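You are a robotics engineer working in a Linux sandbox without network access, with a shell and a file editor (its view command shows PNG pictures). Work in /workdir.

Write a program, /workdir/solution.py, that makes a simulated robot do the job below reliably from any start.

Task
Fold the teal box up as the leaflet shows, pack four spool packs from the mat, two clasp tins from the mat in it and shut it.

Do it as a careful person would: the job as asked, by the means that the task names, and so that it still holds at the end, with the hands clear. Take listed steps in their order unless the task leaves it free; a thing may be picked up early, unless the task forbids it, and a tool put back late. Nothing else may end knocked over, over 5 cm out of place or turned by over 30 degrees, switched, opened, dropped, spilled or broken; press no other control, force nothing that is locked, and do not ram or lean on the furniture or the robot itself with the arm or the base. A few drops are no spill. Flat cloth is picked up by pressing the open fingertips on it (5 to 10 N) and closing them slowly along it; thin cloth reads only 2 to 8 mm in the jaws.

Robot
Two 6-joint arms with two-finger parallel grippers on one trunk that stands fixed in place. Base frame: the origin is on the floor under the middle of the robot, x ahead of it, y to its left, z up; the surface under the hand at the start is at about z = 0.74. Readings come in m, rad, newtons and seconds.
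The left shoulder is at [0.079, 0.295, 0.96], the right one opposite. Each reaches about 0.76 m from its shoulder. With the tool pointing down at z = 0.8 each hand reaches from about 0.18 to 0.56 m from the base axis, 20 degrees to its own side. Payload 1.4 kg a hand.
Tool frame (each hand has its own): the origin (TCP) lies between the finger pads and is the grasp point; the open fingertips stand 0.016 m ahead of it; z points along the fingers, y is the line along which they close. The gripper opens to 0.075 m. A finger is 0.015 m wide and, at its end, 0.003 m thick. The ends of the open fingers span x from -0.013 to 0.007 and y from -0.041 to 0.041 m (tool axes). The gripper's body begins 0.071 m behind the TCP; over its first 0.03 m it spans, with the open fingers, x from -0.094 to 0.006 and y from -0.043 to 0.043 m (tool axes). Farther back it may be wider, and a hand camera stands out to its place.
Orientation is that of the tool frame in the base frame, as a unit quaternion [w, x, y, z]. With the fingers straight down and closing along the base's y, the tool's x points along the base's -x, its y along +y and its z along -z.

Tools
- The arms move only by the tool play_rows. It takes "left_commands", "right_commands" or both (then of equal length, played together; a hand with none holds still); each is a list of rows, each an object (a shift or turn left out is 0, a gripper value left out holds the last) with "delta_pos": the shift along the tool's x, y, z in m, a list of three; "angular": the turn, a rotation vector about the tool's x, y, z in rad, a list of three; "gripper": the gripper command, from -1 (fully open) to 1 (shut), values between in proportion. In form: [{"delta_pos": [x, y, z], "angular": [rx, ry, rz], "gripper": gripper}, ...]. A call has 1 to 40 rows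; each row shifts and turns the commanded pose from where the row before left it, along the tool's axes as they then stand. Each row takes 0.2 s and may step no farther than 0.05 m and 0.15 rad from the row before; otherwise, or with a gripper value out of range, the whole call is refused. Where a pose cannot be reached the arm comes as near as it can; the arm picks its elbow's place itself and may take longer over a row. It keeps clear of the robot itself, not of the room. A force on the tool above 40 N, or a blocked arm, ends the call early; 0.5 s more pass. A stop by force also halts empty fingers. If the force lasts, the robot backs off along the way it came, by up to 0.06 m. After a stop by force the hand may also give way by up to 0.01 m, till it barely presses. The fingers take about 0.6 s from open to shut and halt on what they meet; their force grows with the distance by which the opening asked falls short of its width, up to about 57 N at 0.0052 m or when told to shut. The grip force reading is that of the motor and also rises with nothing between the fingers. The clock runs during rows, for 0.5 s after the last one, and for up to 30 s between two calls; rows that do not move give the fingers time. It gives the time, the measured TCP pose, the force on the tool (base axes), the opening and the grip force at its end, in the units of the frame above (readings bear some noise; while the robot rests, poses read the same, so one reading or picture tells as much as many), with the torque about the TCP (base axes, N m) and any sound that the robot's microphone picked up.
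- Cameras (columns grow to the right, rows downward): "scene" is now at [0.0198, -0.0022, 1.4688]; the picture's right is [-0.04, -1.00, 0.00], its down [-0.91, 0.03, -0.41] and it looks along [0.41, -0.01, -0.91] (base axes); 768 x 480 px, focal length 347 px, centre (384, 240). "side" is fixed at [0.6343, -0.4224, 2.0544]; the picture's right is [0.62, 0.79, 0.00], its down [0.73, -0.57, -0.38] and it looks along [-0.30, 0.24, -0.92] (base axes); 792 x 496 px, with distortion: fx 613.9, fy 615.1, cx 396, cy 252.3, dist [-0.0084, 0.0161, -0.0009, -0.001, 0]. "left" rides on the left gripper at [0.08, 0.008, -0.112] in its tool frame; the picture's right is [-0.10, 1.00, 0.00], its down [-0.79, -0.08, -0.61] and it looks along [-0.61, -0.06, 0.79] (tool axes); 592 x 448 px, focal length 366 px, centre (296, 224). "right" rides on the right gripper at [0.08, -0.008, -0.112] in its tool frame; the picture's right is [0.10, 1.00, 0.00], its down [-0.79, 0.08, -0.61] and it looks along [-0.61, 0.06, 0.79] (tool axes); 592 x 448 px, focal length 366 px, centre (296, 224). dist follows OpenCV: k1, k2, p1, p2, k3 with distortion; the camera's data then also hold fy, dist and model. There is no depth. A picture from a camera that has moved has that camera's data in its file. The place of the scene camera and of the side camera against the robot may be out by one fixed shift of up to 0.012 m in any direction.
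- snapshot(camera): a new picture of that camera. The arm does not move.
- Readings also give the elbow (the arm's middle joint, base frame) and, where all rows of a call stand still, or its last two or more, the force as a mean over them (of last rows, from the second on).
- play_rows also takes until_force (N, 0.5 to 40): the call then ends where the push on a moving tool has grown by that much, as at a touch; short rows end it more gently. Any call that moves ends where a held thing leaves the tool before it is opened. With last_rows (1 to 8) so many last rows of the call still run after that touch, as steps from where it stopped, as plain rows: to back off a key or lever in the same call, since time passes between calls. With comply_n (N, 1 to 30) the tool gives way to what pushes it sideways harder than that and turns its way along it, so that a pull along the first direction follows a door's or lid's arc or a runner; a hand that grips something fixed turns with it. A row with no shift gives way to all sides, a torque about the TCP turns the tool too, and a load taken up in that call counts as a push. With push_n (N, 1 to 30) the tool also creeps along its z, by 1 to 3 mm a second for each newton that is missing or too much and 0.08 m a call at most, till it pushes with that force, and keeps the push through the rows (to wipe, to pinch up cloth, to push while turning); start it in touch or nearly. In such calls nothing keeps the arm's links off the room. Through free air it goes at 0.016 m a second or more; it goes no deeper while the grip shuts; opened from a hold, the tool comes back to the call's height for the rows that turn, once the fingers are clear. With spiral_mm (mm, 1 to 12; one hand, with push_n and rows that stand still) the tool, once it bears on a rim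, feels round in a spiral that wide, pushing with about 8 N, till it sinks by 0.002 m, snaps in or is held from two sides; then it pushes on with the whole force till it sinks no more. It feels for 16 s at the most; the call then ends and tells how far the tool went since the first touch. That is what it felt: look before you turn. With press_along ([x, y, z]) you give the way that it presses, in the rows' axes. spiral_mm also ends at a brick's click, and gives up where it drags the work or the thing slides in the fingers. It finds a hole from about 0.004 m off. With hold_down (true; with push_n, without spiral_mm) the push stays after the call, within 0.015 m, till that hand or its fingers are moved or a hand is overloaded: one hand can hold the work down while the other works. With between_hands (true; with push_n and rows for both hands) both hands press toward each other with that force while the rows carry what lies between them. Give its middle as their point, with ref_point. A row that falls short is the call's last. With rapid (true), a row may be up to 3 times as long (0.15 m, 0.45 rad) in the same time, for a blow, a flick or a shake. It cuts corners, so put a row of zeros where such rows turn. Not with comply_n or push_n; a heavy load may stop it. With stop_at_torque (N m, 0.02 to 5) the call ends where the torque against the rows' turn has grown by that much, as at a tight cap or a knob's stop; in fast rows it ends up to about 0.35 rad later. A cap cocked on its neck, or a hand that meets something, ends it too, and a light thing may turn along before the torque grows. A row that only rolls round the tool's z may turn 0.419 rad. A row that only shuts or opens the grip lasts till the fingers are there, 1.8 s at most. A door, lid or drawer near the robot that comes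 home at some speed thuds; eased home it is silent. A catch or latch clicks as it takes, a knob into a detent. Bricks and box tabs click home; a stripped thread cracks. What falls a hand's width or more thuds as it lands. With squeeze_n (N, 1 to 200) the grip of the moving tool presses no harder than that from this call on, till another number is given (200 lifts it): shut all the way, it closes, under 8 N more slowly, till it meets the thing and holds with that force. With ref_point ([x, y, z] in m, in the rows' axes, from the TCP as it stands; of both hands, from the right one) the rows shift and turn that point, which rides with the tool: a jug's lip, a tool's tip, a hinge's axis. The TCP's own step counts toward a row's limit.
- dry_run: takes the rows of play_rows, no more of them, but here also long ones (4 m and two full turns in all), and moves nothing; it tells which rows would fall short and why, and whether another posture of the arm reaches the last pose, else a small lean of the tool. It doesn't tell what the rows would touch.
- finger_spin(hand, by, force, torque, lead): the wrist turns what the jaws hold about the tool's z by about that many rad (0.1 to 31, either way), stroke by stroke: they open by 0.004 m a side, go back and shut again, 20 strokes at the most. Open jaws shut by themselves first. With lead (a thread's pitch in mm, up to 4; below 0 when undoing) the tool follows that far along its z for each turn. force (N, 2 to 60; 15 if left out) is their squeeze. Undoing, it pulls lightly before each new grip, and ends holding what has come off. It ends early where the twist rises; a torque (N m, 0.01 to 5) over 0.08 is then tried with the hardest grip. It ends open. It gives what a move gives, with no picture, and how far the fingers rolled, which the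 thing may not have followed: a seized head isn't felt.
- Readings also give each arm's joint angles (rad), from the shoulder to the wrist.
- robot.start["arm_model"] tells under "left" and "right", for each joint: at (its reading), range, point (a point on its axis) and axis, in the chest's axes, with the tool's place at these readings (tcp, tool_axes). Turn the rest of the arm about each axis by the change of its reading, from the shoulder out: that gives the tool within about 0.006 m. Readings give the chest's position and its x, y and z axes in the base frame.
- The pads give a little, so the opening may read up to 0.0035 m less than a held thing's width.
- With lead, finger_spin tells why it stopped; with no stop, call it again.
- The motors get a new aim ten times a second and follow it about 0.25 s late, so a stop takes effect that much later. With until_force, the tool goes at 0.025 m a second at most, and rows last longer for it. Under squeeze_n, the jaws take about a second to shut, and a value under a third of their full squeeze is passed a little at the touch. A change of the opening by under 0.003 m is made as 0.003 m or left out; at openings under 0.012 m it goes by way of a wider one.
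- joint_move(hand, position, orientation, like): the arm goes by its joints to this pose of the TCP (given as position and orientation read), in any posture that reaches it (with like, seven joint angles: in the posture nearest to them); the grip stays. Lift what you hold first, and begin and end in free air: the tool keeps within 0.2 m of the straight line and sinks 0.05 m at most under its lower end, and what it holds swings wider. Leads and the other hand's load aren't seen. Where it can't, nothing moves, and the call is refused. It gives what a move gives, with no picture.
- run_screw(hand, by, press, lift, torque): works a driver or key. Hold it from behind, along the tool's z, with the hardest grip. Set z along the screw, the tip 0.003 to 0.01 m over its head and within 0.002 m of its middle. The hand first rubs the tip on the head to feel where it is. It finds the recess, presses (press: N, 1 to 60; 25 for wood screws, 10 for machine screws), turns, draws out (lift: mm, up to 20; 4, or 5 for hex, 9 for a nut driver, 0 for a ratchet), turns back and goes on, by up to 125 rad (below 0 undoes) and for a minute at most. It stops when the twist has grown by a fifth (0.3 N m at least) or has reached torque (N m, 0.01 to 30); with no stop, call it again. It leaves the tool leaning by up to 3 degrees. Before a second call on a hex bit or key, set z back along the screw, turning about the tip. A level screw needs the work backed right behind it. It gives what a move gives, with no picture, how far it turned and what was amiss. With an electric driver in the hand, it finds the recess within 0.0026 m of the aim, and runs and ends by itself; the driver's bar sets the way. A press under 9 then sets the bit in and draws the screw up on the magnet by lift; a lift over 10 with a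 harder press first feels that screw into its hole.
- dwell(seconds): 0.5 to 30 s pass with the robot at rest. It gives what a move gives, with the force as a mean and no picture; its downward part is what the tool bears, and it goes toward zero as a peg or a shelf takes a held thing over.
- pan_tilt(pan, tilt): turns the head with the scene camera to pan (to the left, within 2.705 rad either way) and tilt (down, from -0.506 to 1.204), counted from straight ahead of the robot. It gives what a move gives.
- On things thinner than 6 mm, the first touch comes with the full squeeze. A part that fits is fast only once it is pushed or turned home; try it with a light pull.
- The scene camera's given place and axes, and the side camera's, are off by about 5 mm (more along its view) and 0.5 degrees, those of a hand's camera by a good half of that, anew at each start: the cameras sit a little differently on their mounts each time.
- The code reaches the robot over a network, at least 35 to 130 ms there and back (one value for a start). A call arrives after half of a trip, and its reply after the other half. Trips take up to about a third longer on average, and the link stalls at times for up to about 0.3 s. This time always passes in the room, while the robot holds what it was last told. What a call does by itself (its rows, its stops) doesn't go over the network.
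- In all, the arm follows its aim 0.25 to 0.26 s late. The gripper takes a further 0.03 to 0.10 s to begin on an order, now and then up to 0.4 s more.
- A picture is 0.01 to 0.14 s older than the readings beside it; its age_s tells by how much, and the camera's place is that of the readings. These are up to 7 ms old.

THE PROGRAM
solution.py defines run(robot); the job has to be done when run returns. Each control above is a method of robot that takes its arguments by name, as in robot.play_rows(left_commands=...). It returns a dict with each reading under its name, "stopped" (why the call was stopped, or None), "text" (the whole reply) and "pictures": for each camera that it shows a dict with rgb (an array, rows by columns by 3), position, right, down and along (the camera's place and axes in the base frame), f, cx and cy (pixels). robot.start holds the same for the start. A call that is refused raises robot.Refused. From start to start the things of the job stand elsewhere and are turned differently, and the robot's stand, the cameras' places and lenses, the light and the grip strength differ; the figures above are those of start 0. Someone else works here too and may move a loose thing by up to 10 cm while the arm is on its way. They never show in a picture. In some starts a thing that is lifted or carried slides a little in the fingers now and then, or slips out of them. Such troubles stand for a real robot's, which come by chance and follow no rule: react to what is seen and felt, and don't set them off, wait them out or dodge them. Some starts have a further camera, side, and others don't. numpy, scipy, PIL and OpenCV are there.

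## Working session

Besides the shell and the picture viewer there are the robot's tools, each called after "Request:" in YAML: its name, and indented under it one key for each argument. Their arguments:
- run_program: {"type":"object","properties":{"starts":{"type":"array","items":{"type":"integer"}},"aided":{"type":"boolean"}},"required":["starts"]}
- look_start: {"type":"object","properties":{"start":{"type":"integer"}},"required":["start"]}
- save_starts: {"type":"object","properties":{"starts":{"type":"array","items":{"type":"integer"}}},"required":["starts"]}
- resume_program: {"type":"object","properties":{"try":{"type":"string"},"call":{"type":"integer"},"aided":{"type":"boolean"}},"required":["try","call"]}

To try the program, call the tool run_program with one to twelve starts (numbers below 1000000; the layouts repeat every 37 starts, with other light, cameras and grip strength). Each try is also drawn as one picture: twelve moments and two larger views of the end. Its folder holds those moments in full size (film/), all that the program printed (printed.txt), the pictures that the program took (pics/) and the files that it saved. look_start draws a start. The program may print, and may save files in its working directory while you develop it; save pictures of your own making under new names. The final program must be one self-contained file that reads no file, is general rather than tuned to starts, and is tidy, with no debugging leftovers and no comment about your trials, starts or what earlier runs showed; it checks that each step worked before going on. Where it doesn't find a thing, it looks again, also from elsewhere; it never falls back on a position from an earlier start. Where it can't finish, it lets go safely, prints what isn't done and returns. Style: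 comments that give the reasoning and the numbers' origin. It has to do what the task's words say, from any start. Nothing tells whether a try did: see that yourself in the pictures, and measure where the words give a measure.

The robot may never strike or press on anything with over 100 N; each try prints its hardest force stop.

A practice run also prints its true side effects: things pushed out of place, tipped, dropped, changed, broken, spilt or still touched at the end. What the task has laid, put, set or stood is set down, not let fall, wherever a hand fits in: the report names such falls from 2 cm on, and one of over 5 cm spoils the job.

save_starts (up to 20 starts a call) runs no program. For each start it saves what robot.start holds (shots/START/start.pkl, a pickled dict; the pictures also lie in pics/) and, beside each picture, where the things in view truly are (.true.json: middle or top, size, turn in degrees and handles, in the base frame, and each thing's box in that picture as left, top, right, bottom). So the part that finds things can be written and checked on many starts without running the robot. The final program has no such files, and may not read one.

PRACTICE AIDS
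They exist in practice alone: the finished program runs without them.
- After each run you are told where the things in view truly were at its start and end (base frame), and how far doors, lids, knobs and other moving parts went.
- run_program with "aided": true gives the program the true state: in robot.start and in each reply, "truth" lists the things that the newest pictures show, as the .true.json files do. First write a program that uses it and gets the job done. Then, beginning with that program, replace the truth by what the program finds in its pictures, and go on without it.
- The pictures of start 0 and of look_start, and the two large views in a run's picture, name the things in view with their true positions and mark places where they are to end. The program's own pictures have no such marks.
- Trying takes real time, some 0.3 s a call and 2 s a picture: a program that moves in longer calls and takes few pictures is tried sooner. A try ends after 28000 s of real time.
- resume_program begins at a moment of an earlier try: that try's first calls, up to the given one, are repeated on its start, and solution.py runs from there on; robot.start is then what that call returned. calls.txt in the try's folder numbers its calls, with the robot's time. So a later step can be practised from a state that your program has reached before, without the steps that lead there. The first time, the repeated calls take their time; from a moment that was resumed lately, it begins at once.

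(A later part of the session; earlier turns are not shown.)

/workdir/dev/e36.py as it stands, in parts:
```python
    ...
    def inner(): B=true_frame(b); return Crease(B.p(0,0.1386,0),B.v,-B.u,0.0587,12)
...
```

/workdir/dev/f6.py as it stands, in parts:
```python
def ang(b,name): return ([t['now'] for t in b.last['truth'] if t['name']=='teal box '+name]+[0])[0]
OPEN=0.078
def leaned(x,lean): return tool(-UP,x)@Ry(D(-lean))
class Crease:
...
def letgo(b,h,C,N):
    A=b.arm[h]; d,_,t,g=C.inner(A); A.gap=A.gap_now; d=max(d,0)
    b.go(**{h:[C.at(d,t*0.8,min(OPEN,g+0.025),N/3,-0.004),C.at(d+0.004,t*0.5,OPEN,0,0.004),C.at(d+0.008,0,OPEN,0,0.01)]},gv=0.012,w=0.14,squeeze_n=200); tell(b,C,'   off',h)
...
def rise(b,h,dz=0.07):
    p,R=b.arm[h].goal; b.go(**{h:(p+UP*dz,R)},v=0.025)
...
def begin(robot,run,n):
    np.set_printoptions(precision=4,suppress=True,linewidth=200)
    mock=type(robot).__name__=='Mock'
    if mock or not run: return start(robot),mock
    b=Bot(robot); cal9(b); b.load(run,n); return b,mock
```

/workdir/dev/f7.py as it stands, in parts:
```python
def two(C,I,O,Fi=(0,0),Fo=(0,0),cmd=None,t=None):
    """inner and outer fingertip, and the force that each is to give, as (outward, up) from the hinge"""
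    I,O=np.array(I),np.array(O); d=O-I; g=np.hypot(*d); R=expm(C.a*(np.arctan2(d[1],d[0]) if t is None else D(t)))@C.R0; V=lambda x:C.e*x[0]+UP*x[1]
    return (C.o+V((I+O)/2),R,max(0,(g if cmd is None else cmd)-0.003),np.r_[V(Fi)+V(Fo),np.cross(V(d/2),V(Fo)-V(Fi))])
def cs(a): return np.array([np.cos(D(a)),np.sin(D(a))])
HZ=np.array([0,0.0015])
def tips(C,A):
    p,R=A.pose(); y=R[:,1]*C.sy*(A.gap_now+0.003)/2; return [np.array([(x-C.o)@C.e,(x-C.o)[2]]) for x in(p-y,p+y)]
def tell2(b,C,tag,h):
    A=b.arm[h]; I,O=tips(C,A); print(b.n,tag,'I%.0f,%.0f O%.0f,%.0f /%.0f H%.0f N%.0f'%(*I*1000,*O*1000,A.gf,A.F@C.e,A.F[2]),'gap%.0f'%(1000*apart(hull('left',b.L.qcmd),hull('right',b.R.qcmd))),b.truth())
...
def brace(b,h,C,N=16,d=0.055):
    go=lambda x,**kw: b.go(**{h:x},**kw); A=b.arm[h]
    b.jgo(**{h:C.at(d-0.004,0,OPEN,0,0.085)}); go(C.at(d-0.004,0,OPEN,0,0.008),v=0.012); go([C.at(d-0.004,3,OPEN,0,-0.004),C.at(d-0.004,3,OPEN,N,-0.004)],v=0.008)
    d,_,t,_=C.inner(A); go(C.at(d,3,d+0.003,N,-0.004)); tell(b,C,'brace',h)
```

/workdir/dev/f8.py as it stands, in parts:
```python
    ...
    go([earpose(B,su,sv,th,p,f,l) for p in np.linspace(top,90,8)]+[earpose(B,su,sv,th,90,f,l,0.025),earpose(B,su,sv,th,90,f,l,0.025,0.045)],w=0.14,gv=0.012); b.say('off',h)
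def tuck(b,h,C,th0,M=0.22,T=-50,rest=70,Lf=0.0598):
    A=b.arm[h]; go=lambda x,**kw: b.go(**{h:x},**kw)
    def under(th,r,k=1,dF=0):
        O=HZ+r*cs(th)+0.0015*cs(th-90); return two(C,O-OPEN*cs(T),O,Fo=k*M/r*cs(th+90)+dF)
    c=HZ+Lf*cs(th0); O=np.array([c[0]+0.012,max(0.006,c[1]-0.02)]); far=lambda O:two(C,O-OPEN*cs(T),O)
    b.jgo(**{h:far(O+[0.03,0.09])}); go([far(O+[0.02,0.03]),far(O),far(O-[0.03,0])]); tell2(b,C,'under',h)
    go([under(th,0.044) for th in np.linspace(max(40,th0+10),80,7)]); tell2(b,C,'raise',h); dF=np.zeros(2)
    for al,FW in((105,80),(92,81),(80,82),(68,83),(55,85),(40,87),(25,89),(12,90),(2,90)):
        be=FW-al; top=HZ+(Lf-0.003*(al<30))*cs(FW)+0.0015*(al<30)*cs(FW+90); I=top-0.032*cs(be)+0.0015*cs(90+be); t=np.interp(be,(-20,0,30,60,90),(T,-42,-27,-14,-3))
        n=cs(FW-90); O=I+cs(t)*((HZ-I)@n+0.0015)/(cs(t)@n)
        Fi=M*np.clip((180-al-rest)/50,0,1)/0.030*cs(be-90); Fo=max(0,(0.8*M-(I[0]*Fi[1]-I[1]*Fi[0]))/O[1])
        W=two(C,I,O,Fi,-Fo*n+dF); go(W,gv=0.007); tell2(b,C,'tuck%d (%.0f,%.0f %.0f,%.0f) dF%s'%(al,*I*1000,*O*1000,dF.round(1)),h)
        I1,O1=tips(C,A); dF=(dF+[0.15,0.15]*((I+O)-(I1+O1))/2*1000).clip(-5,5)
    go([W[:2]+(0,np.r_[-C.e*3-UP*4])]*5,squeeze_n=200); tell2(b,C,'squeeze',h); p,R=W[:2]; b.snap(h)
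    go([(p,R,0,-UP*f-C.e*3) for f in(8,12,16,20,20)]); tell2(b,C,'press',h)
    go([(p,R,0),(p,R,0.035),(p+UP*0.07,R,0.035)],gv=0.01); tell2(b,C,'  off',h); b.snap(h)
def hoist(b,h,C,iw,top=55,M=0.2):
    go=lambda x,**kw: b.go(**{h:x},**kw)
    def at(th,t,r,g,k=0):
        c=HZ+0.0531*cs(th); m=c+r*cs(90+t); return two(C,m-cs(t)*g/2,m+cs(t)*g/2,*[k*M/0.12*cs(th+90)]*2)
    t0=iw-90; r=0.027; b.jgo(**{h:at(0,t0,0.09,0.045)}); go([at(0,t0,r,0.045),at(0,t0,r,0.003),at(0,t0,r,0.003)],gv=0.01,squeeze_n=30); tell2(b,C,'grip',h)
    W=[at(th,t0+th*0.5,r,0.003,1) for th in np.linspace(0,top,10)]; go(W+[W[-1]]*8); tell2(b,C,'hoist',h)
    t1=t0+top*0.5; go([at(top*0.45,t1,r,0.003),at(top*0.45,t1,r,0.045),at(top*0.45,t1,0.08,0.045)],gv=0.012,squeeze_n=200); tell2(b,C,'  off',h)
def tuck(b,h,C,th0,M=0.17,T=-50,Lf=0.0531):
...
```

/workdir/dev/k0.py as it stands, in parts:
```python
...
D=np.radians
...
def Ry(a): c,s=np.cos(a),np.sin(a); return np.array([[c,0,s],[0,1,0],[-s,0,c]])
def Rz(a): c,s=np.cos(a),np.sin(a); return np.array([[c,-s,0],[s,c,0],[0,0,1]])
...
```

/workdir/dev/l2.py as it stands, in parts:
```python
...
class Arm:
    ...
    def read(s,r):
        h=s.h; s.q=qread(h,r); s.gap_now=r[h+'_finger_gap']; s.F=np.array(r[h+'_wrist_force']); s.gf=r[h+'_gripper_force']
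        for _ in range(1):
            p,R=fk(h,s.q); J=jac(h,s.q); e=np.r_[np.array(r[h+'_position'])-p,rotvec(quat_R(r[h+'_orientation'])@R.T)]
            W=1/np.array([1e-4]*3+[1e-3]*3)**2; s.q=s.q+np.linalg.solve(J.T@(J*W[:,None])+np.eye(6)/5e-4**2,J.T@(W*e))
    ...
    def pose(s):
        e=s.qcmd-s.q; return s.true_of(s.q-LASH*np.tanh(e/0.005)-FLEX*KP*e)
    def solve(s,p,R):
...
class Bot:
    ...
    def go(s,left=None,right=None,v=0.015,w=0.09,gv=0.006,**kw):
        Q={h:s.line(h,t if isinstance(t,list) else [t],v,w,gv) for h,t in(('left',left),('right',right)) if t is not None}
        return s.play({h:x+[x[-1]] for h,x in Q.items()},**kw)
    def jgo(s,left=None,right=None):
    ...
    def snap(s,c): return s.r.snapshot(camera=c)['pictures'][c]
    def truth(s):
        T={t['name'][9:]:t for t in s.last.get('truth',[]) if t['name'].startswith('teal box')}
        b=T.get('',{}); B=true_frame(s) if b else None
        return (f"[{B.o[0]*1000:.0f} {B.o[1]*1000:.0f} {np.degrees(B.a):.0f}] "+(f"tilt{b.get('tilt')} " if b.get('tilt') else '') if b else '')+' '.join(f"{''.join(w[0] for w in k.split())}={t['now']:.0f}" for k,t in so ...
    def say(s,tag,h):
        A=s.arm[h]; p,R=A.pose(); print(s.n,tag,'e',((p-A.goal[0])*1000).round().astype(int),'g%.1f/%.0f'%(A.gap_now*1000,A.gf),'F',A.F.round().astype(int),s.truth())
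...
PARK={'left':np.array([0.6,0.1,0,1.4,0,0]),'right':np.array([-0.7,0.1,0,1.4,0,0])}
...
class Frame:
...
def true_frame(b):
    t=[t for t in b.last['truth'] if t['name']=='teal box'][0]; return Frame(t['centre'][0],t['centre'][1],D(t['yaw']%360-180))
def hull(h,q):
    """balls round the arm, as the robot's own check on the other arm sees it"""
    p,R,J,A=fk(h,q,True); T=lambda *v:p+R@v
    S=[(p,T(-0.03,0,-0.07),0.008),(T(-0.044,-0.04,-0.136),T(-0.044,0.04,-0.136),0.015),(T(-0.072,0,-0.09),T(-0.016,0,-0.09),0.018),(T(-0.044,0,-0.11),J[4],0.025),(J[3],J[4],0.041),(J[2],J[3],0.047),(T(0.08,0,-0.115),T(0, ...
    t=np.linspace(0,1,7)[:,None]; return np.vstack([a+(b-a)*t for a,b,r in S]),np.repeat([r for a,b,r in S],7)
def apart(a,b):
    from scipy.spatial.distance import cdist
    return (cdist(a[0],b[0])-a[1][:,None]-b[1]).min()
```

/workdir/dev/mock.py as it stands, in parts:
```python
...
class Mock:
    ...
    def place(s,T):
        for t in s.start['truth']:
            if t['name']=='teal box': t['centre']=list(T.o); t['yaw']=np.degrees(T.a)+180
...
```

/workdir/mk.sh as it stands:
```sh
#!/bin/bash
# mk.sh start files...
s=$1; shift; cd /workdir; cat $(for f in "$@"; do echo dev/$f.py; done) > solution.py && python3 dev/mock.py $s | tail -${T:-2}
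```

Request:
resume_program:
  try: "070_start9"
  call: 237
  aided: true

```text
start 9: the program ran to its end; ended at 762 s after 47 calls; force stops 0; side effects: order box is still touched; order box right side is still touched; picture: runs/071_start9/film.png
truly, at the start (base frame, m): teal box middle [0.397, -0.143, 0.741], turned -173.0 degrees; spool pack middle [0.456, 0.171, 0.759], turned -85.0 degrees; teal box inside top [0.397, -0.145, 0.743], turned -173.0 degrees; spool pack middle [0.368, 0.173, 0.759], turned -96.0 degrees; spool pack middle [0.371, 0.267, 0.759], turned -87.0 degrees; spool pack middle [0.459, 0.265, 0.759], turned -93.0 degrees; clasp tin middle [0.544, 0.169, 0.756], turned -91.0 degrees; clasp tin middle [0.547, 0.263, 0.756], turned -91.0 degrees; teal box right front ear middle [0.262, -0.046, 0.741], turned to -0.0 degrees (shut 90.0, open 0.0); teal box wall top middle [0.38, -0.001, 0.741], turned to -0.0 degrees (shut 90.0, open 0.0); teal box front wall middle [0.384, -0.03, 0.741], turned to -0.0 degrees (shut 90.0, open 0.0); teal box inner wall middle [0.377, 0.028, 0.741], turned to -0.0 degrees (shut 90.0, open 0.0); teal box right side middle [0.275, -0.157, 0.741], turned to 0.0 degrees (shut 90.0, open 0.0); mat middle [0.457, 0.218, 0.742], turned -91.0 degrees; teal box right back ear middle [0.288, -0.269, 0.741], turned to 0.0 degrees (shut 90.0, open 0.0); teal box left front ear middle [0.506, -0.017, 0.741], turned to -0.0 degrees (shut 90.0, open 0.0)
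truly, at the end (base frame, m): teal box middle [0.394, -0.15, 0.741], turned -177.0 degrees; spool pack middle [0.456, 0.171, 0.759], turned -85.0 degrees; teal box inside top [0.394, -0.152, 0.743], turned -177.0 degrees; spool pack middle [0.368, 0.173, 0.759], turned -96.0 degrees; spool pack middle [0.371, 0.267, 0.759], turned -87.0 degrees; spool pack middle [0.459, 0.265, 0.759], turned -93.0 degrees; clasp tin middle [0.544, 0.169, 0.756], turned -91.0 degrees; clasp tin middle [0.547, 0.263, 0.756], turned -91.0 degrees; teal box right back ear middle [0.331, -0.238, 0.769], turned to 88.9 degrees (shut 90.0, open 0.0); teal box inner wall middle [0.389, -0.055, 0.798], turned to 79.9 degrees (shut 90.0, open 0.0); teal box right side middle [0.297, -0.156, 0.768], turned to 88.1 degrees (shut 90.0, open 0.0); teal box wall top middle [0.387, -0.031, 0.787], turned to 29.6 degrees (shut 90.0, open 0.0); teal box front wall middle [0.388, -0.047, 0.763], turned to 52.0 degrees (shut 90.0, open 0.0); teal box right front ear middle [0.321, -0.07, 0.769], turned to 88.4 degrees (shut 90.0, open 0.0); teal box back wall middle [0.4, -0.263, 0.742], turned to 0.2 degrees (shut 90.0, open 0.0); teal box left front ear middle [0.457, -0.062, 0.769], turned to 88.1 degrees (shut 90.0, open 0.0)
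truly, parts that move: teal box right front ear turns from 90 (shut) to 0 (open) degrees: -0 at the start, -0.8 to 152.4 on the way, 88.4 at the end; teal box wall top turns from 90 (shut) to 0 (open) degrees: -0 at the start, -0.3 to 57.4 on the way, 29.6 at the end; teal box front wall turns from 90 (shut) to 0 (open) degrees: -0 at the start, -1.8 to 90.5 on the way, 52 at the end; teal box inner wall turns from 90 (shut) to 0 (open) degrees: -0 at the start, -0 to 138.3 on the way, 79.9 at the end; teal box right side turns from 90 (shut) to 0 (open) degrees: 0 at the start, 0 to 90.1 on the way, 88.1 at the end; teal box right back ear turns from 90 (shut) to 0 (open) degrees: 0 at the start, 0 to 89.6 on the way, 88.9 at the end; teal box left front ear turns from 90 (shut) to 0 (open) degrees: -0 at the start, -12 to 150.4 on the way, 88.1 at the end; teal box back wall turns from 90 (shut) to 0 (open) degrees: 0 at the start, 0 to 0.2 on the way, 0.2 at the end
/11 H2 N21 [403 -219 10] iw=12 lfe=88 ls=88 rbe=89 rfe=89 rs=81
249  valley d-4 z5 t40 g54/0 H3 N23 [404 -221 10] iw=45 lfe=91 ls=90 rbe=89 rfe=89 rs=81 wt=11
250    off d5 z14 t0 g78/0 H-6 N2 [406 -222 10] iw=20 lfe=88 ls=88 rbe=89 rfe=89 rs=81
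253  erect d-5 z35 t-0 g6/13 H6 N3 [406 -225 9] iw=78 lfe=88 ls=88 rbe=89 rfe=89 rs=81 wt=11
254  top d29 z25 t42 g6/12 H1 N6 [406 -237 9] iw=122 lfe=88 ls=88 rbe=89 rfe=89 rs=81 wt=9
255    off d22 z84 t-0 g44/0 H-2 N-4 [409 -238 10] iw=68 lfe=88 ls=88 rbe=89 rfe=89 rs=81
260 carried e [-2  1  0] g45.1/0 F [ 1 -2 -5] [389 -148 5] iw=68 lbe=88 rbe=89 rfe=89 rs=81
264 brace d47 z5 t4 g51/0 H4 N23 [390 -147 5] lbe=88 ls=88 rbe=89 rfe=89 rlw=92 rs=89
266 grip I65,27 O70,25 /33 H8 N3 gap153 [390 -147 5] iw=72 lfe=88 rbe=89 rfe=89 rs=89
267 hoist I26,78 O31,79 /32 H16 N-1 gap26 [390 -147 5] fw=57 iw=41 lfe=88 rbe=89 rfe=89 rs=89
268   off I17,95 O61,102 /0 H-0 N-4 gap61 [390 -147 5] fw=27 iw=69 lfe=88 rbe=89 rfe=89 rs=89
270 under I-24,68 O26,8 /0 H6 N4 gap132 [390 -147 5] fw=30 iw=68 lfe=88 rbe=89 rfe=89 rs=89
271 raise I-43,93 O9,34 /0 H10 N2 gap82 [390 -147 5] fw=80 iw=68 lfe=89 rbe=89 rfe=89 rs=89
272 tuck-20 (-33,70 4,26) dF[0. 0.] I-37,85 O-2,40 /2 H8 N7 gap86 [393 -150 3] fw=90 iw=68 lfe=91 rbe=89 rfe=91 rs=89
273 tuck-8 (-37,62 3,22) dF[ 0.5 -2.2] I-42,64 O-2,24 /1 H8 N6 gap111 [393 -151 3] fw=88 iw=89 lfe=89 rbe=89 rfe=89 rs=88 wt=4
274 tuck3 (-39,54 2,19) dF[ 0.9 -2.6] I-33,42 O10,8 /2 H3 N7 gap149 [393 -151 3] fw=87 iw=126 lfe=89 rbe=89 rfe=89 rs=88 wt=9
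275 tuck12 (-39,49 2,18) dF[ 0.2 -0.8] I-31,34 O12,5 /2 H3 N7 gap142 [393 -151 3] fw=90 iw=136 lfe=90 rbe=89 rfe=90 rs=89 wt=9
276 tuck25 (-37,42 2,17) dF[-0.7  1.2] I-31,31 O9,8 /2 H3 N7 gap126 [393 -150 3] fw=90 iw=138 lfe=90 rbe=89 rfe=90 rs=89 wt=9
277 tuck40 (-34,34 2,17) dF[-1.4  2.8] I-35,28 O-2,12 /2 H11 N3 gap83 [393 -150 3] fw=89 iw=135 lfe=90 rbe=89 rfe=90 rs=89 wt=8
278 tuck55 (-27,28 2,18) dF[-1.1  3. ] I-31,24 O-1,14 /6 H15 N0 gap55 [393 -150 3] fw=90 iw=138 lfe=90 rbe=89 rfe=90 rs=89 wt=11
279 tuck72 (-19,23 2,19) dF[-0.8  3. ] I-22,19 O-1,15 /11 H19 N-2 gap32 [394 -151 3] fw=90 iw=130 lfe=90 rbe=89 rfe=90 rs=90 wt=34
280 tuck88 (-9,21 1,20) dF[-0.5  3. ] I-16,17 O-2,16 /24 H17 N-4 gap16 [394 -151 3] fw=90 iw=124 lfe=90 rbe=89 rfe=90 rs=90 wt=52
281 squeeze I-14,17 O-2,17 /52 H7 N2 gap26 [394 -150 3] fw=90 iw=122 lfe=90 rbe=89 rfe=90 rs=90 wt=57
283   off I-26,90 O12,88 /0 H-0 N-4 gap57 [394 -150 3] fw=52 iw=80 lfe=88 rbe=89 rfe=88 rs=88 wt=30
```

```bash
cd /workdir; head -8 runs/071_start9/printed.txt; ls runs/071_start9/pics runs/071_start9/film | head -40
```

```text
243 shut d-7 z5 t-2 g56/10 H0 N19 [400 -221 9] lfe=88 ls=88 rbe=89 rfe=89 rs=81
244  valley d-6 z5 t40 g54/2 H4 N24 [401 -221 9] iw=32 lfe=90 ls=89 rbe=89 rfe=89 rs=81 wt=12
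245    off d4 z15 t0 g78/0 H-5 N2 [403 -222 10] iw=12 lfe=88 ls=88 rbe=89 rfe=89 rs=81
248 shut d-4 z5 t-2 g58/11 H2 N21 [403 -219 10] iw=12 lfe=88 ls=88 rbe=89 rfe=89 rs=81
249  valley d-4 z5 t40 g54/0 H3 N23 [404 -221 10] iw=45 lfe=91 ls=90 rbe=89 rfe=89 rs=81 wt=11
250    off d5 z14 t0 g78/0 H-6 N2 [406 -222 10] iw=20 lfe=88 ls=88 rbe=89 rfe=89 rs=81
253  erect d-5 z35 t-0 g6/13 H6 N3 [406 -225 9] iw=78 lfe=88 ls=88 rbe=89 rfe=89 rs=81 wt=11
254  top d29 z25 t42 g6/12 H1 N6 [406 -237 9] iw=122 lfe=88 ls=88 rbe=89 rfe=89 rs=81 wt=9
runs/071_start9/film:
00_546s.png
01_578s.png
02_578s.png
03_609s.png
04_643s.png
05_643s.png
06_679s.png
07_679s.png
08_715s.png
09_754s.png
10_754s.png
11_762s.png

runs/071_start9/pics:
346_left.json
346_left.png
348_left.json
348_left.png
```

```bash
cd /workdir
python3 - <<'E'
s=open('/workdir/dev/f8.py').read()
i=s.rindex('def tuck(')
s=s[:i]+'''def tuck(b,h,C,th0,M=0.15,T=-50,Lf=0.0598):
    A=b.arm[h]; go=lambda x,**kw: b.go(**{h:x},**kw)
    def under(th,r,k=1,dF=0):
        O=HZ+r*cs(th)+0.0015*cs(th-90); return two(C,O-OPEN*cs(T),O,Fo=k*M/r*cs(th+90)+dF)
    c=HZ+Lf*cs(th0); O=np.array([c[0]+0.012,max(0.006,c[1]-0.02)]); far=lambda O:two(C,O-OPEN*cs(T),O)
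    b.jgo(**{h:far(O+[0.03,0.09])}); go([far(O+[0.02,0.03]),far(O),far(O-[0.03,0])]); tell2(b,C,'under',h)
    go([under(th,0.040) for th in np.linspace(max(40,th0+10),84,7)]); tell2(b,C,'raise',h); dF=np.zeros(2)
    for be,FW,f in((-15,85,1),(0,87,3),(18,88,4),(36,89,4),(55,90,5),(72,90,6),(88,90,6)):
        top=HZ+Lf*cs(FW)+np.clip((be-50)/38,0,1)*np.array([-0.005,-0.003]); I=top-0.038*cs(be)+0.0015*cs(90+be); t=np.interp(be,(-20,0,30,60,90),(T,-42,-30,-16,-3))
        n=cs(FW-90); O=I+cs(t)*((HZ-I)@n+0.0015)/(cs(t)@n)
        Fi=f*cs(be-90); Fo=max(0,(M-(I[0]*Fi[1]-I[1]*Fi[0]))/max(0.03,O[1]))
        W=two(C,I,O,Fi,-Fo*n+dF); go(W,gv=0.007); tell2(b,C,'tuck%d (%.0f,%.0f %.0f,%.0f) dF%s'%(be,*I*1000,*O*1000,dF.round(1)),h)
        I1,O1=tips(C,A); dF=(dF+[0.05,0.1]*((I+O)-(I1+O1))/2*1000).clip([-2,-7],[3,2])
    go([W[:2]+(0,np.r_[-C.e*2-UP*3])]*5,squeeze_n=200); tell2(b,C,'squeeze',h)
def seat(b,B,u=0.05):
    p=B.p(u,0.0865-0.005,0.06); best=None
    for a in range(-90,91,15):
      for l in(0,10):
        R=Rz(B.a+D(a))@leaned([-1,0,0],l); q=[b.R.solve(p+UP*z,R) for z in(-0.06,0,0.05)]
        if any(x is None for x in q) or abs(a)<45: continue
        s=min(apart(hull('left',b.L.qcmd),hull('right',x)) for x in q)
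        if best is None or s>best[0]: best=(s,a,l,R)
    print(best[:3]); R=best[3]; p=p+R[:,0]*0.003
    b.jgo(right=(p+UP*0.05-B.v*0.08,R,0)); b.go(right=[(p+UP*0.03,R,0),(p+UP*0.006,R,0)],v=0.012); e=b.R.pose()[0]-p; e[2]=0; p=p-e
    b.go(right=[(p-UP*0.002,R,0),(p-UP*0.002,R,0,-UP*6)],v=0.008); b.say('touch','right')
    l,Rl=b.L.goal; b.go(left=[(l,Rl,0)]*5,squeeze_n=7); b.say('light','left')
    for f in(12,17,21,25,29):
        b.go(right=[(p-UP*0.004,R,0,-UP*f)]*4); b.say('press%d'%f,'right')
    b.go(right=[(p,R,0),(p+UP*0.03,R,0),(p+UP*0.05-B.v*0.08,R,0)]); b.say('pressed','right')
    b.go(left=[(l,Rl,0.035),(l+UP*0.07,Rl,0.035)],gv=0.01,squeeze_n=200); b.say('off','left')
'''
open('/workdir/dev/f8.py','w').write(s)
E
cat > dev/e37.py <<'E'
def run(robot):
    b,mock=begin(robot,'071',260); h='right'; A=b.R
    if mock: b.r.r.place(Frame(0.389,-0.148,D(5)))
    B=true_frame(b); C=Crease(B.p(-0.0965,-0.055,0),-B.u,-B.v,0.053,24); brace(b,'right',C)
    def front(u=0,l=20): B=true_frame(b); return Crease(B.p(u,0.0865,0),B.v,-B.u,0.0598,l)
    hoist(b,'left',front(),68)
    tuck(b,'left',front(-0.05,28),ang(b,'front wall') or 22)
    letgo(b,h,C,10); rise(b,h,0.08); b.snap('left')
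    seat(b,true_frame(b))
    b.jgo(right=PARK['right'],left=PARK['left']); b.snap('scene'); b.jgo(right=PARK['right']); print(b.n,b.truth())
E
T=50 ./mk.sh 9 k0 l2 f6 f7 f8 e37 | cut -c1-120 | tail -28
```

```text
8 brace d50 z-1 t3 g54/0 H1 N0 [389 -148 5] 
10 grip I61,27 O64,26 /0 H1 N0 gap181 [389 -148 5] 
11 hoist I26,72 O29,72 /0 H1 N0 gap49 [389 -148 5] 
12   off I17,101 O62,106 /0 H1 N0 gap68 [389 -148 5] Traceback (most recent call last):
  File "/workdir/dev/mock.py", line 29, in <module>
    m=Mock(int(sys.argv[1])); G={}; exec(compile(open('/workdir/solution.py').read().replace('+s.bias+push','+s.bias').replace('FRIC=np.array(','FRIC=0*np.array('),'solution.py','exec'),G); G['run'](m); print('calls',m.n)
                                                                                                                                                                                              ~~~~~~~~^^^
  File "solution.py", line 430, in run
    tuck(b,'left',front(-0.05,28),ang(b,'front wall') or 22)
    ~~~~^^^^^^^^^^^^^^^^^^^^^^^^^^^^^^^^^^^^^^^^^^^^^^^^^^^^
  File "solution.py", line 399, in tuck
    b.jgo(**{h:far(O+[0.03,0.09])}); go([far(O+[0.02,0.03]),far(O),far(O-[0.03,0])]); tell2(b,C,'under',h)
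                                     ~~^^^^^^^^^^^^^^^^^^^^^^^^^^^^^^^^^^^^^^^^^^^^^
  File "solution.py", line 395, in <lambda>
    A=b.arm[h]; go=lambda x,**kw: b.go(**{h:x},**kw)
                                  ~~~~^^^^^^^^^^^^^^
  File "solution.py", line 132, in go
    Q={h:s.line(h,t if isinstance(t,list) else [t],v,w,gv) for h,t in(('left',left),('right',right)) if t is not None}
         ~~~~~~^^^^^^^^^^^^^^^^^^^^^^^^^^^^^^^^^^^^^^^^^^^
  File "solution.py", line 127, in line
    if q is None or (q<QLO).any() or (q>QHI).any(): raise RuntimeError(f'unreachable {h} {p} {q}')
                                                    ^^^^^^^^^^^^^^^^^^^^^^^^^^^^^^^^^^^^^^^^^^^^^^
RuntimeError: unreachable left [ 0.3262 -0.004   0.8059] None
```

```bash
cd /workdir; sed -i 's/front(-0.05,28)/front(-0.05,20)/; s/seat(b,true_frame(b))/seat(b,true_frame(b),0.075)/' dev/e37.py; T=50 ./mk.sh 9 k0 l2 f6 f7 f8 e37 | cut -c1-120 | tail -24
```

```text
12   off I17,101 O62,106 /0 H1 N0 gap68 [389 -148 5] 
14 under I-13,65 O37,6 /0 H1 N0 gap140 [389 -148 5] 
15 raise I-45,100 O5,41 /0 H1 N0 gap96 [389 -148 5] 
16 tuck-15 (-31,72 4,33) dF[0. 0.] I-31,72 O4,33 /0 H1 N0 gap109 [389 -148 5] 
17 tuck0 (-35,63 3,29) dF[-0.  0.] I-35,62 O2,28 /0 H1 N0 gap108 [389 -148 5] 
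18 tuck18 (-35,51 2,25) dF[0. 0.] I-35,51 O2,25 /0 H1 N0 gap111 [389 -148 5] 
19 tuck36 (-31,40 2,23) dF[0.  0.1] I-31,40 O2,23 /0 H1 N0 gap111 [389 -148 5] 
20 tuck55 (-24,31 2,22) dF[0.1 0.1] I-24,30 O1,22 /0 H1 N0 gap83 [389 -148 5] 
21 tuck72 (-16,24 2,21) dF[0.1 0.1] I-16,24 O1,20 /0 H1 N0 gap61 [389 -148 5] 
22 tuck88 (-8,20 1,20) dF[0.1 0.2] I-8,20 O1,20 /0 H1 N0 gap43 [389 -148 5] 
23 squeeze I-5,20 O-2,20 /0 H1 N0 gap43 [389 -148 5] 
24    off d59 z13 t-0 g78/0 H1 N0 [389 -148 5] 
(np.float64(0.01985362868995917), -90, 0)
29 touch e [0 0 0] g0.0/0 F [0 0 0] [389 -148 5] 
30 light e [-1  0  0] g0.0/0 F [0 1 0] [389 -148 5] 
31 press12 e [0 0 0] g0.0/0 F [0 0 0] [389 -148 5] 
32 press17 e [0 0 0] g0.0/0 F [0 0 0] [389 -148 5] 
33 press21 e [0 0 0] g0.0/0 F [0 0 0] [389 -148 5] 
34 press25 e [0 0 0] g0.0/0 F [0 0 0] [389 -148 5] 
35 press29 e [0 0 0] g0.0/0 F [0 0 0] [389 -148 5] 
36 pressed e [ 0 -1  0] g0.0/0 F [0 0 0] [389 -148 5] 
37 off e [-1 -1  0] g35.0/0 F [0 1 0] [389 -148 5] 
40 [389 -148 5] 
calls 36
```

Request:
resume_program:
  try: "071_start9"
  call: 260
  aided: true

```text
start 9: the program crashed; ended at 759 s after 21 calls; force stops 0; side effects: order box roll is still touched; order box inner is still touched; order box right side is still touched; picture: runs/072_start9/film.png
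truly, at the start (base frame, m): teal box middle [0.397, -0.143, 0.741], turned -173.0 degrees; spool pack middle [0.456, 0.171, 0.759], turned -85.0 degrees; teal box inside top [0.397, -0.145, 0.743], turned -173.0 degrees; spool pack middle [0.368, 0.173, 0.759], turned -96.0 degrees; spool pack middle [0.371, 0.267, 0.759], turned -87.0 degrees; spool pack middle [0.459, 0.265, 0.759], turned -93.0 degrees; clasp tin middle [0.544, 0.169, 0.756], turned -91.0 degrees; clasp tin middle [0.547, 0.263, 0.756], turned -91.0 degrees; teal box right front ear middle [0.262, -0.046, 0.741], turned to -0.0 degrees (shut 90.0, open 0.0); teal box wall top middle [0.38, -0.001, 0.741], turned to -0.0 degrees (shut 90.0, open 0.0); teal box front wall middle [0.384, -0.03, 0.741], turned to -0.0 degrees (shut 90.0, open 0.0); teal box inner wall middle [0.377, 0.028, 0.741], turned to -0.0 degrees (shut 90.0, open 0.0); teal box right side middle [0.275, -0.157, 0.741], turned to 0.0 degrees (shut 90.0, open 0.0); mat middle [0.457, 0.218, 0.742], turned -91.0 degrees; teal box right back ear middle [0.288, -0.269, 0.741], turned to 0.0 degrees (shut 90.0, open 0.0); teal box left front ear middle [0.506, -0.017, 0.741], turned to -0.0 degrees (shut 90.0, open 0.0)
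truly, at the end (base frame, m): teal box middle [0.391, -0.168, 0.744], turned -175.0 degrees; spool pack middle [0.456, 0.171, 0.759], turned -85.0 degrees; teal box inside top [0.392, -0.17, 0.746], turned -175.0 degrees; spool pack middle [0.368, 0.173, 0.759], turned -96.0 degrees; spool pack middle [0.371, 0.267, 0.759], turned -87.0 degrees; spool pack middle [0.459, 0.265, 0.759], turned -93.0 degrees; clasp tin middle [0.544, 0.169, 0.756], turned -91.0 degrees; clasp tin middle [0.547, 0.263, 0.756], turned -91.0 degrees; teal box right front ear middle [0.319, -0.09, 0.771], turned to 88.6 degrees (shut 90.0, open 0.0); teal box front wall middle [0.383, -0.065, 0.766], turned to 50.0 degrees (shut 90.0, open 0.0); teal box inner wall middle [0.383, -0.068, 0.803], turned to 101.0 degrees (shut 90.0, open 0.0); teal box wall top middle [0.382, -0.047, 0.789], turned to 3.4 degrees (shut 90.0, open 0.0); teal box right back ear middle [0.332, -0.259, 0.769], turned to 85.3 degrees (shut 90.0, open 0.0); teal box right side middle [0.296, -0.176, 0.771], turned to 91.9 degrees (shut 90.0, open 0.0); teal box back wall middle [0.401, -0.281, 0.743], turned to 0.1 degrees (shut 90.0, open 0.0); teal box left front ear middle [0.453, -0.079, 0.773], turned to 88.0 degrees (shut 90.0, open 0.0)
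truly, parts that move: teal box right front ear turns from 90 (shut) to 0 (open) degrees: -0 at the start, -0 to 89.1 on the way, 88.6 at the end; teal box wall top turns from 90 (shut) to 0 (open) degrees: -0 at the start, -3.3 to 12.2 on the way, 3.4 at the end; teal box front wall turns from 90 (shut) to 0 (open) degrees: -0 at the start, -0.1 to 73.5 on the way, 50 at the end; teal box inner wall turns from 90 (shut) to 0 (open) degrees: -0 at the start, -0 to 122.1 on the way, 101 at the end; teal box right side turns from 90 (shut) to 0 (open) degrees: 0 at the start, 0 to 92 on the way, 91.9 at the end; teal box right back ear turns from 90 (shut) to 0 (open) degrees: 0 at the start, 0 to 89.5 on the way, 85.3 at the end; teal box left front ear turns from 90 (shut) to 0 (open) degrees: -0 at the start, -0 to 90.6 on the way, 88 at the end; teal box left side turns from 90 (shut) to 0 (open) degrees: 87.7 at the start, 87.6 to 90.1 on the way, 87.8 at the end
80 [390 -147 5] iw=70 lfe=88 rbe=85 rfe=89 rs=89
267 hoist I27,78 O32,79 /33 H14 N-2 gap50 [390 -147 5] fw=57 iw=39 lfe=88 rbe=85 rfe=89 rs=89
268   off I18,97 O62,102 /0 H1 N-5 gap86 [390 -147 5] fw=27 iw=69 lfe=88 rbe=85 rfe=89 rs=89
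270 under I-20,71 O30,10 /0 H5 N4 gap137 [391 -147 5] fw=29 iw=68 lfe=88 rbe=85 rfe=89 rs=89
271 raise I-41,90 O11,32 /0 H10 N2 gap76 [391 -147 5] fw=74 iw=68 lfe=88 rbe=85 rfe=89 rs=89
   ! 272 stopped in row 5 (left hand): the held thing left the tool; the commanded pose is now the measured one
272 tuck-15 (-31,72 4,33) dF[0. 0.] I-20,56 O17,20 /17 H0 N-1 gap125 [391 -151 5] fw=45 iw=122 lfe=88 rbe=85 rfe=89 rs=89 wt=-2
273 tuck0 (-35,63 3,29) dF[-0.6  1.5] I-25,51 O15,17 /14 H8 N2 gap103 [392 -153 5] fw=45 iw=76 lfe=88 rbe=85 rfe=89 rs=88
274 tuck18 (-35,51 2,25) dF[-1.1  2. ] I-30,47 O13,19 /52 H9 N4 gap104 [393 -155 5] fw=49 iw=78 lfe=88 rbe=85 rfe=89 rs=88
275 tuck36 (-31,40 2,23) dF[-1.5  2. ] I-37,47 O9,23 /53 H11 N4 gap89 [393 -155 5] fw=59 iw=77 lfe=88 rbe=85 rfe=89 rs=88 wt=-3
276 tuck55 (-24,31 2,22) dF[-1.5  1.7] I-43,43 O6,25 /52 H12 N3 gap72 [393 -156 4] fw=66 iw=77 lfe=88 rbe=85 rfe=89 rs=88 wt=-3
277 tuck72 (-16,24 2,21) dF[-1.2  1. ] I-46,39 O4,26 /52 H12 N3 gap49 [393 -156 4] fw=71 iw=77 lfe=88 rbe=85 rfe=89 rs=88 wt=-2
278 tuck88 (-8,20 1,20) dF[-0.5 -0. ] I-47,34 O4,27 /52 H11 N2 gap29 [393 -156 4] fw=74 iw=78 lfe=88 rbe=85 rfe=89 rs=88
279 squeeze I-39,29 O12,24 /52 H9 N3 gap36 [393 -156 5] fw=66 iw=86 lfe=88 rbe=85 rfe=89 rs=88 wt=3
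280    off d75 z42 t-4 g76/1 H-5 N-2 [391 -166 4] fw=54 iw=98 lfe=88 rbe=85 rfe=89 rs=90 wt=3
   ! 281 [('right hand out o', 'row 2 (row 2: the arm would meet the other arm; short by 0.021 m and 0.0 rad)')]
Traceback (most recent call last):
  File "solution.py", line 431, in run
    letgo(b,h,C,10); rise(b,h,0.08); b.snap('left')
                     ~~~~^^^^^^^^^^
  File "solution.py", line 234, in rise
    p,R=b.arm[h].goal; b.go(**{h:(p+UP*dz,R)},v=0.025)
                       ~~~~^^^^^^^^^^^^^^^^^^^^^^^^^^^
  File "solution.py", line 133, in go
    return s.play({h:x+[x[-1]] for h,x in Q.items()},**kw)
           ~~~~~~^^^^^^^^^^^^^^^^^^^^^^^^^^^^^^^^^^^^^^^^^
  File "solution.py", line 117, in play
    raise RuntimeError('stopped')
RuntimeError: stopped
```

```bash
cd /workdir
python3 - <<'E'
s=open('/workdir/dev/f8.py').read()
i=s.rindex('def tuck('); j=s.index('def seat(')
s=s[:i]+'''def tuck(b,h,C,th0,M=0.17,T=-50,Lf=0.0598):
    A=b.arm[h]; go=lambda x,**kw: b.go(**{h:x},**kw); dp=np.zeros(2)
    def step(tag,I,O,Fi,Fo,tol=0.003,tries=3):
        nonlocal dp
        for k in range(tries):
            W=two(C,I+dp,O+dp,Fi,Fo); go(W,gv=0.007); tell2(b,C,'%s (%.0f,%.0f %.0f,%.0f) dp%s'%(tag,*I*1000,*O*1000,(dp*1000).round()),h)
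            e=O-tips(C,A)[1]; dp=(dp+0.7*e).clip(-0.025,0.025)
            if np.abs(e).max()<tol: break
        return W
    c=HZ+Lf*cs(th0); O=np.array([c[0]+0.012,max(0.006,c[1]-0.02)]); far=lambda O:two(C,O-OPEN*cs(T),O)
    b.jgo(**{h:far(O+[0.03,0.09])}); go([far(O+[0.02,0.03]),far(O),far(O-[0.03,0])]); tell2(b,C,'under',h)
    for th in(50,65,77,84):
        O=HZ+0.040*cs(th)+0.0015*cs(th-90); step('raise',O-OPEN*cs(T),O,(0,0),M/0.04*cs(th+90),tries=1 if th<80 else 3)
    for be,FW,f in((-28,85,0),(-14,85,1),(0,86,2),(14,87,3),(28,88,4),(42,89,4),(56,90,5),(72,90,6),(88,90,6)):
        top=HZ+Lf*cs(FW)+np.clip((be-50)/38,0,1)*np.array([-0.005,-0.003]); I=top-np.interp(be,(0,56),(0.033,0.04))*cs(be)+0.0015*cs(90+be); t=np.interp(be,(-28,0,30,60,90),(T,-42,-30,-16,-3))
        n=cs(FW-90); O=I+cs(t)*((HZ-I)@n+0.0015)/(cs(t)@n); Fi=f*cs(be-90); Fo=max(0,(M-(I[0]*Fi[1]-I[1]*Fi[0]))/max(0.03,O[1]))
        W=step('tuck%d'%be,I,O,Fi,-Fo*n,0.004,2 if be<60 else 1)
    go([W[:2]+(0,np.r_[-C.e*2-UP*3])]*5,squeeze_n=200); tell2(b,C,'squeeze',h)
'''+s[j:]
open('/workdir/dev/f8.py','w').write(s)
s=open('/workdir/dev/e37.py').read()
s=s.replace("begin(robot,'071',260)","begin(robot,'072',268)").replace("; brace(b,'right',C)","\n    if mock: brace(b,'right',C)").replace("    hoist(b,'left',front(),68)\n","").replace("letgo(b,h,C,10); rise(b,h,0.08);","unbrace(b,h,C);")
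s='''def unbrace(b,h,C):
    d=C.inner(b.arm[h])[0]; R=C.R0@Ry(D(-8)); p=C.at(d,0,OPEN,0,0.004)[0]; b.go(**{h:[C.at(d,0,OPEN,0,-0.002),(p,R,OPEN),(p+UP*0.07-R[:,2]*[1,1,0]*0.03,R,OPEN)]},gv=0.012); b.say('unbraced',h)
'''+s
open('/workdir/dev/e37.py','w').write(s)
E
T=50 ./mk.sh 9 k0 l2 f6 f7 f8 e37 | cut -c1-120 | tail -28
```

```text
10 under I-13,65 O37,6 /0 H1 N0 gap140 [389 -148 5] 
11 raise (-23,91 27,31) dp[0. 0.] I-24,91 O26,31 /0 H1 N0 gap119 [389 -148 5] 
12 raise (-32,97 18,37) dp[ 0. -0.] I-32,97 O18,37 /0 H1 N0 gap109 [389 -148 5] 
13 raise (-40,100 10,40) dp[ 1. -0.] I-40,100 O10,40 /0 H1 N0 gap101 [389 -148 5] 
14 raise (-44,101 6,41) dp[1. 0.] I-44,100 O6,41 /0 H1 N0 gap96 [389 -148 5] 
15 tuck-28 (-23,78 5,44) dp[0. 0.] I-22,78 O6,44 /0 H1 N0 gap110 [389 -148 5] 
16 tuck-14 (-26,71 5,38) dp[-0.  0.] I-27,70 O4,38 /0 H1 N0 gap109 [389 -148 5] 
17 tuck0 (-29,63 4,33) dp[0. 0.] I-29,63 O4,33 /0 H1 N0 gap110 [389 -148 5] 
18 tuck14 (-31,54 3,29) dp[0. 0.] I-31,54 O3,29 /0 H1 N0 gap111 [389 -148 5] 
19 tuck28 (-31,45 2,26) dp[0. 0.] I-31,45 O2,26 /0 H1 N0 gap112 [389 -148 5] 
20 tuck42 (-28,37 2,23) dp[0. 0.] I-28,37 O2,23 /0 H1 N0 gap103 [389 -148 5] 
21 tuck56 (-24,29 2,20) dp[0. 0.] I-24,28 O2,20 /0 H1 N0 gap82 [389 -148 5] 
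22 tuck72 (-17,22 2,19) dp[0. 0.] I-17,22 O2,19 /0 H1 N0 gap62 [389 -148 5] 
23 tuck88 (-8,18 1,18) dp[0. 0.] I-8,18 O2,18 /0 H1 N0 gap43 [389 -148 5] 
24 squeeze I-5,18 O-2,18 /0 H1 N0 gap43 [389 -148 5] 
25 unbraced e [ 0 -1  0] g75.0/0 F [0 0 0] [389 -148 5] 
(np.float64(0.02141390218758439), -90, 0)
29 touch e [0 0 0] g0.0/0 F [0 0 0] [389 -148 5] 
30 light e [-1  0  0] g0.0/0 F [0 1 0] [389 -148 5] 
31 press12 e [0 0 0] g0.0/0 F [0 0 0] [389 -148 5] 
32 press17 e [0 0 0] g0.0/0 F [0 0 0] [389 -148 5] 
33 press21 e [0 0 0] g0.0/0 F [0 0 0] [389 -148 5] 
34 press25 e [0 0 0] g0.0/0 F [0 0 0] [389 -148 5] 
35 press29 e [0 0 0] g0.0/0 F [0 0 0] [389 -148 5] 
36 pressed e [ 0 -1  0] g0.0/0 F [0 0 0] [389 -148 5] 
37 off e [-1 -1  0] g35.0/0 F [0 1 0] [389 -148 5] 
40 [389 -148 5] 
calls 36
```

Request:
resume_program:
  try: "072_start9"
  call: 268
  aided: true

```text
start 9: the program ran to its end; ended at 810 s after 41 calls; force stops 0; side effects: order box front is still touched; order box inner is still touched; picture: runs/073_start9/film.png
truly, at the start (base frame, m): teal box middle [0.397, -0.143, 0.741], turned -173.0 degrees; spool pack middle [0.456, 0.171, 0.759], turned -85.0 degrees; teal box inside top [0.397, -0.145, 0.743], turned -173.0 degrees; spool pack middle [0.368, 0.173, 0.759], turned -96.0 degrees; spool pack middle [0.371, 0.267, 0.759], turned -87.0 degrees; spool pack middle [0.459, 0.265, 0.759], turned -93.0 degrees; clasp tin middle [0.544, 0.169, 0.756], turned -91.0 degrees; clasp tin middle [0.547, 0.263, 0.756], turned -91.0 degrees; teal box right front ear middle [0.262, -0.046, 0.741], turned to -0.0 degrees (shut 90.0, open 0.0); teal box wall top middle [0.38, -0.001, 0.741], turned to -0.0 degrees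 (shut 90.0, open 0.0); teal box front wall middle [0.384, -0.03, 0.741], turned to -0.0 degrees (shut 90.0, open 0.0); teal box inner wall middle [0.377, 0.028, 0.741], turned to -0.0 degrees (shut 90.0, open 0.0); teal box right side middle [0.275, -0.157, 0.741], turned to 0.0 degrees (shut 90.0, open 0.0); mat middle [0.457, 0.218, 0.742], turned -91.0 degrees; teal box right back ear middle [0.288, -0.269, 0.741], turned to 0.0 degrees (shut 90.0, open 0.0); teal box left front ear middle [0.506, -0.017, 0.741], turned to -0.0 degrees (shut 90.0, open 0.0)
truly, at the end (base frame, m): teal box middle [0.329, 0.414, 0.922], turned -139.0 degrees; spool pack middle [0.455, 0.171, 0.759], turned -87.0 degrees; teal box inside top [0.331, 0.413, 0.923], turned -139.0 degrees; spool pack middle [0.368, 0.173, 0.759], turned -96.0 degrees; spool pack middle [0.371, 0.267, 0.759], turned -87.0 degrees; spool pack middle [0.459, 0.265, 0.759], turned -93.0 degrees; clasp tin middle [0.544, 0.169, 0.756], turned -91.0 degrees; clasp tin middle [0.546, 0.263, 0.756], turned -91.0 degrees; teal box right front ear middle [0.28, 0.452, 1.014], turned to 89.3 degrees (shut 90.0, open 0.0); teal box front wall middle [0.317, 0.49, 0.972], turned to 86.6 degrees (shut 90.0, open 0.0); teal box inner wall middle [0.333, 0.474, 0.973], turned to 103.3 degrees (shut 90.0, open 0.0); teal box wall top middle [0.339, 0.49, 0.992], turned to 39.8 degrees (shut 90.0, open 0.0); teal box right side middle [0.293, 0.365, 1.002], turned to 88.7 degrees (shut 90.0, open 0.0); teal box left front ear middle [0.358, 0.521, 0.928], turned to 89.3 degrees (shut 90.0, open 0.0); teal box right back ear middle [0.341, 0.306, 0.953], turned to 85.3 degrees (shut 90.0, open 0.0); teal box left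 side middle [0.405, 0.464, 0.879], turned to 88.7 degrees (shut 90.0, open 0.0)
truly, parts that move: teal box right front ear turns from 90 (shut) to 0 (open) degrees: -0 at the start, -0 to 90.3 on the way, 89.3 at the end; teal box wall top turns from 90 (shut) to 0 (open) degrees: -0 at the start, -0.5 to 60 on the way, 39.8 at the end; teal box front wall turns from 90 (shut) to 0 (open) degrees: -0 at the start, -0 to 90.6 on the way, 86.6 at the end; teal box inner wall turns from 90 (shut) to 0 (open) degrees: -0 at the start, -0 to 138.7 on the way, 103.3 at the end; teal box right side turns from 90 (shut) to 0 (open) degrees: 0 at the start, 0 to 90.3 on the way, 88.7 at the end; teal box right back ear turns from 90 (shut) to 0 (open) degrees: 0 at the start, 0 to 88.9 on the way, 85.3 at the end; teal box left front ear turns from 90 (shut) to 0 (open) degrees: -0 at the start, -0 to 90.2 on the way, 89.3 at the end; teal box back wall turns from 90 (shut) to 0 (open) degrees: -0 at the start, -3.5 to 3 on the way, -3.5 at the end
 gap136 [390 -151 6] fw=87 iw=103 lfe=89 rbe=85 rfe=89 rs=89 wt=6
285 tuck28 (-31,45 2,26) dp[ 19. -14.] I-34,52 O-2,29 /1 H7 N6 gap134 [390 -151 6] fw=90 iw=112 lfe=90 rbe=85 rfe=90 rs=89 wt=6
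286 tuck28 (-31,45 2,26) dp[ 22. -17.] I-31,48 O-0,26 /1 H-1 N8 gap149 [390 -151 6] fw=84 iw=119 lfe=89 rbe=85 rfe=89 rs=89 wt=8
287 tuck42 (-28,37 2,23) dp[ 24. -17.] I-31,43 O-3,27 /2 H8 N7 gap121 [390 -151 6] fw=90 iw=127 lfe=90 rbe=85 rfe=90 rs=89 wt=8
288 tuck42 (-28,37 2,23) dp[ 25. -19.] I-31,41 O-3,25 /2 H1 N7 gap130 [390 -151 6] fw=89 iw=130 lfe=90 rbe=85 rfe=90 rs=89 wt=8
289 tuck56 (-24,29 2,20) dp[ 25. -21.] I-28,34 O-4,24 /5 H11 N10 gap102 [391 -152 6] fw=90 iw=139 lfe=90 rbe=85 rfe=90 rs=89 wt=10
290 tuck56 (-24,29 2,20) dp[ 25. -23.] I-28,33 O-4,23 /6 H6 N13 gap102 [391 -152 5] fw=90 iw=139 lfe=90 rbe=85 rfe=90 rs=89 wt=11
291 tuck72 (-17,22 2,19) dp[ 25. -25.] I-24,29 O-5,24 /15 H9 N12 gap80 [391 -153 5] fw=90 iw=132 lfe=90 rbe=85 rfe=90 rs=90 wt=29
292 tuck88 (-8,18 1,18) dp[ 25. -25.] I-21,27 O-5,24 /44 H8 N11 gap57 [391 -153 5] fw=91 iw=128 lfe=90 rbe=85 rfe=90 rs=90 wt=43
293 squeeze I-20,27 O-6,25 /42 H3 N14 gap67 [391 -153 5] fw=91 iw=127 lfe=90 rbe=85 rfe=90 rs=90 wt=45
294 unbraced e [25  6 32] g74.6/0 F [-1  1 -4] [392 -155 5] tilt9 bw=-4 fw=90 iw=122 lfe=90 rbe=85 rfe=90 rs=90 wt=58
(np.float64(0.058730972443920684), -75, 0)
298 touch e [21 -2 40] g0.0/40 F [7 2 2] [393 -156 5] tilt9 fw=90 iw=121 lbe=88 lfe=90 ls=90 rfe=90 rs=90 wt=58
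299 light e [  9 -33  31] g8.8/10 F [-3  3 10] [393 -156 5] tilt9 fw=90 iw=120 lbe=88 lfe=90 ls=90 rfe=90 rs=90 wt=59
300 press12 e [ 14 -11  23] g0.0/40 F [-1 -1  2] [393 -156 5] tilt9 fw=90 iw=120 lbe=88 lfe=90 ls=90 rfe=90 rs=90 wt=60
301 press17 e [  9 -18   9] g0.0/40 F [0 0 3] [394 -156 5] tilt9 fw=90 iw=120 lbe=88 lfe=90 ls=90 rfe=90 rs=90 wt=60
302 press21 e [  3 -25  -3] g0.0/40 F [ 1 -1  4] [394 -156 5] tilt9 fw=90 iw=120 lbe=88 lfe=90 ls=90 rfe=90 rs=90 wt=60
303 press25 e [  0 -28  -9] g0.0/40 F [ 1 -1  3] [394 -156 5] tilt9 fw=90 iw=120 lbe=88 lfe=90 ls=90 rfe=90 rs=90 wt=60
304 press29 e [  0 -28  -9] g0.0/40 F [ 1 -1  3] [394 -156 5] tilt9 fw=90 iw=120 lbe=88 lfe=90 ls=90 rfe=90 rs=90 wt=60
305 pressed e [ 20 -11  44] g0.0/40 F [10  3  1] [394 -156 5] tilt9 fw=90 iw=119 lbe=88 lfe=90 ls=90 rfe=90 rs=90 wt=60
306 off e [-7 -2 -6] g35.2/2 F [-1  1 -5] [375 -111 5] tilt13 fw=88 iw=108 lbe=88 lfe=89 ls=89 rfe=89 rs=89 wt=41
309 [329 414 41] tilt47 fw=87 iw=103 lfe=89 ls=89 rbe=85 rfe=89 rs=89 wt=40
```

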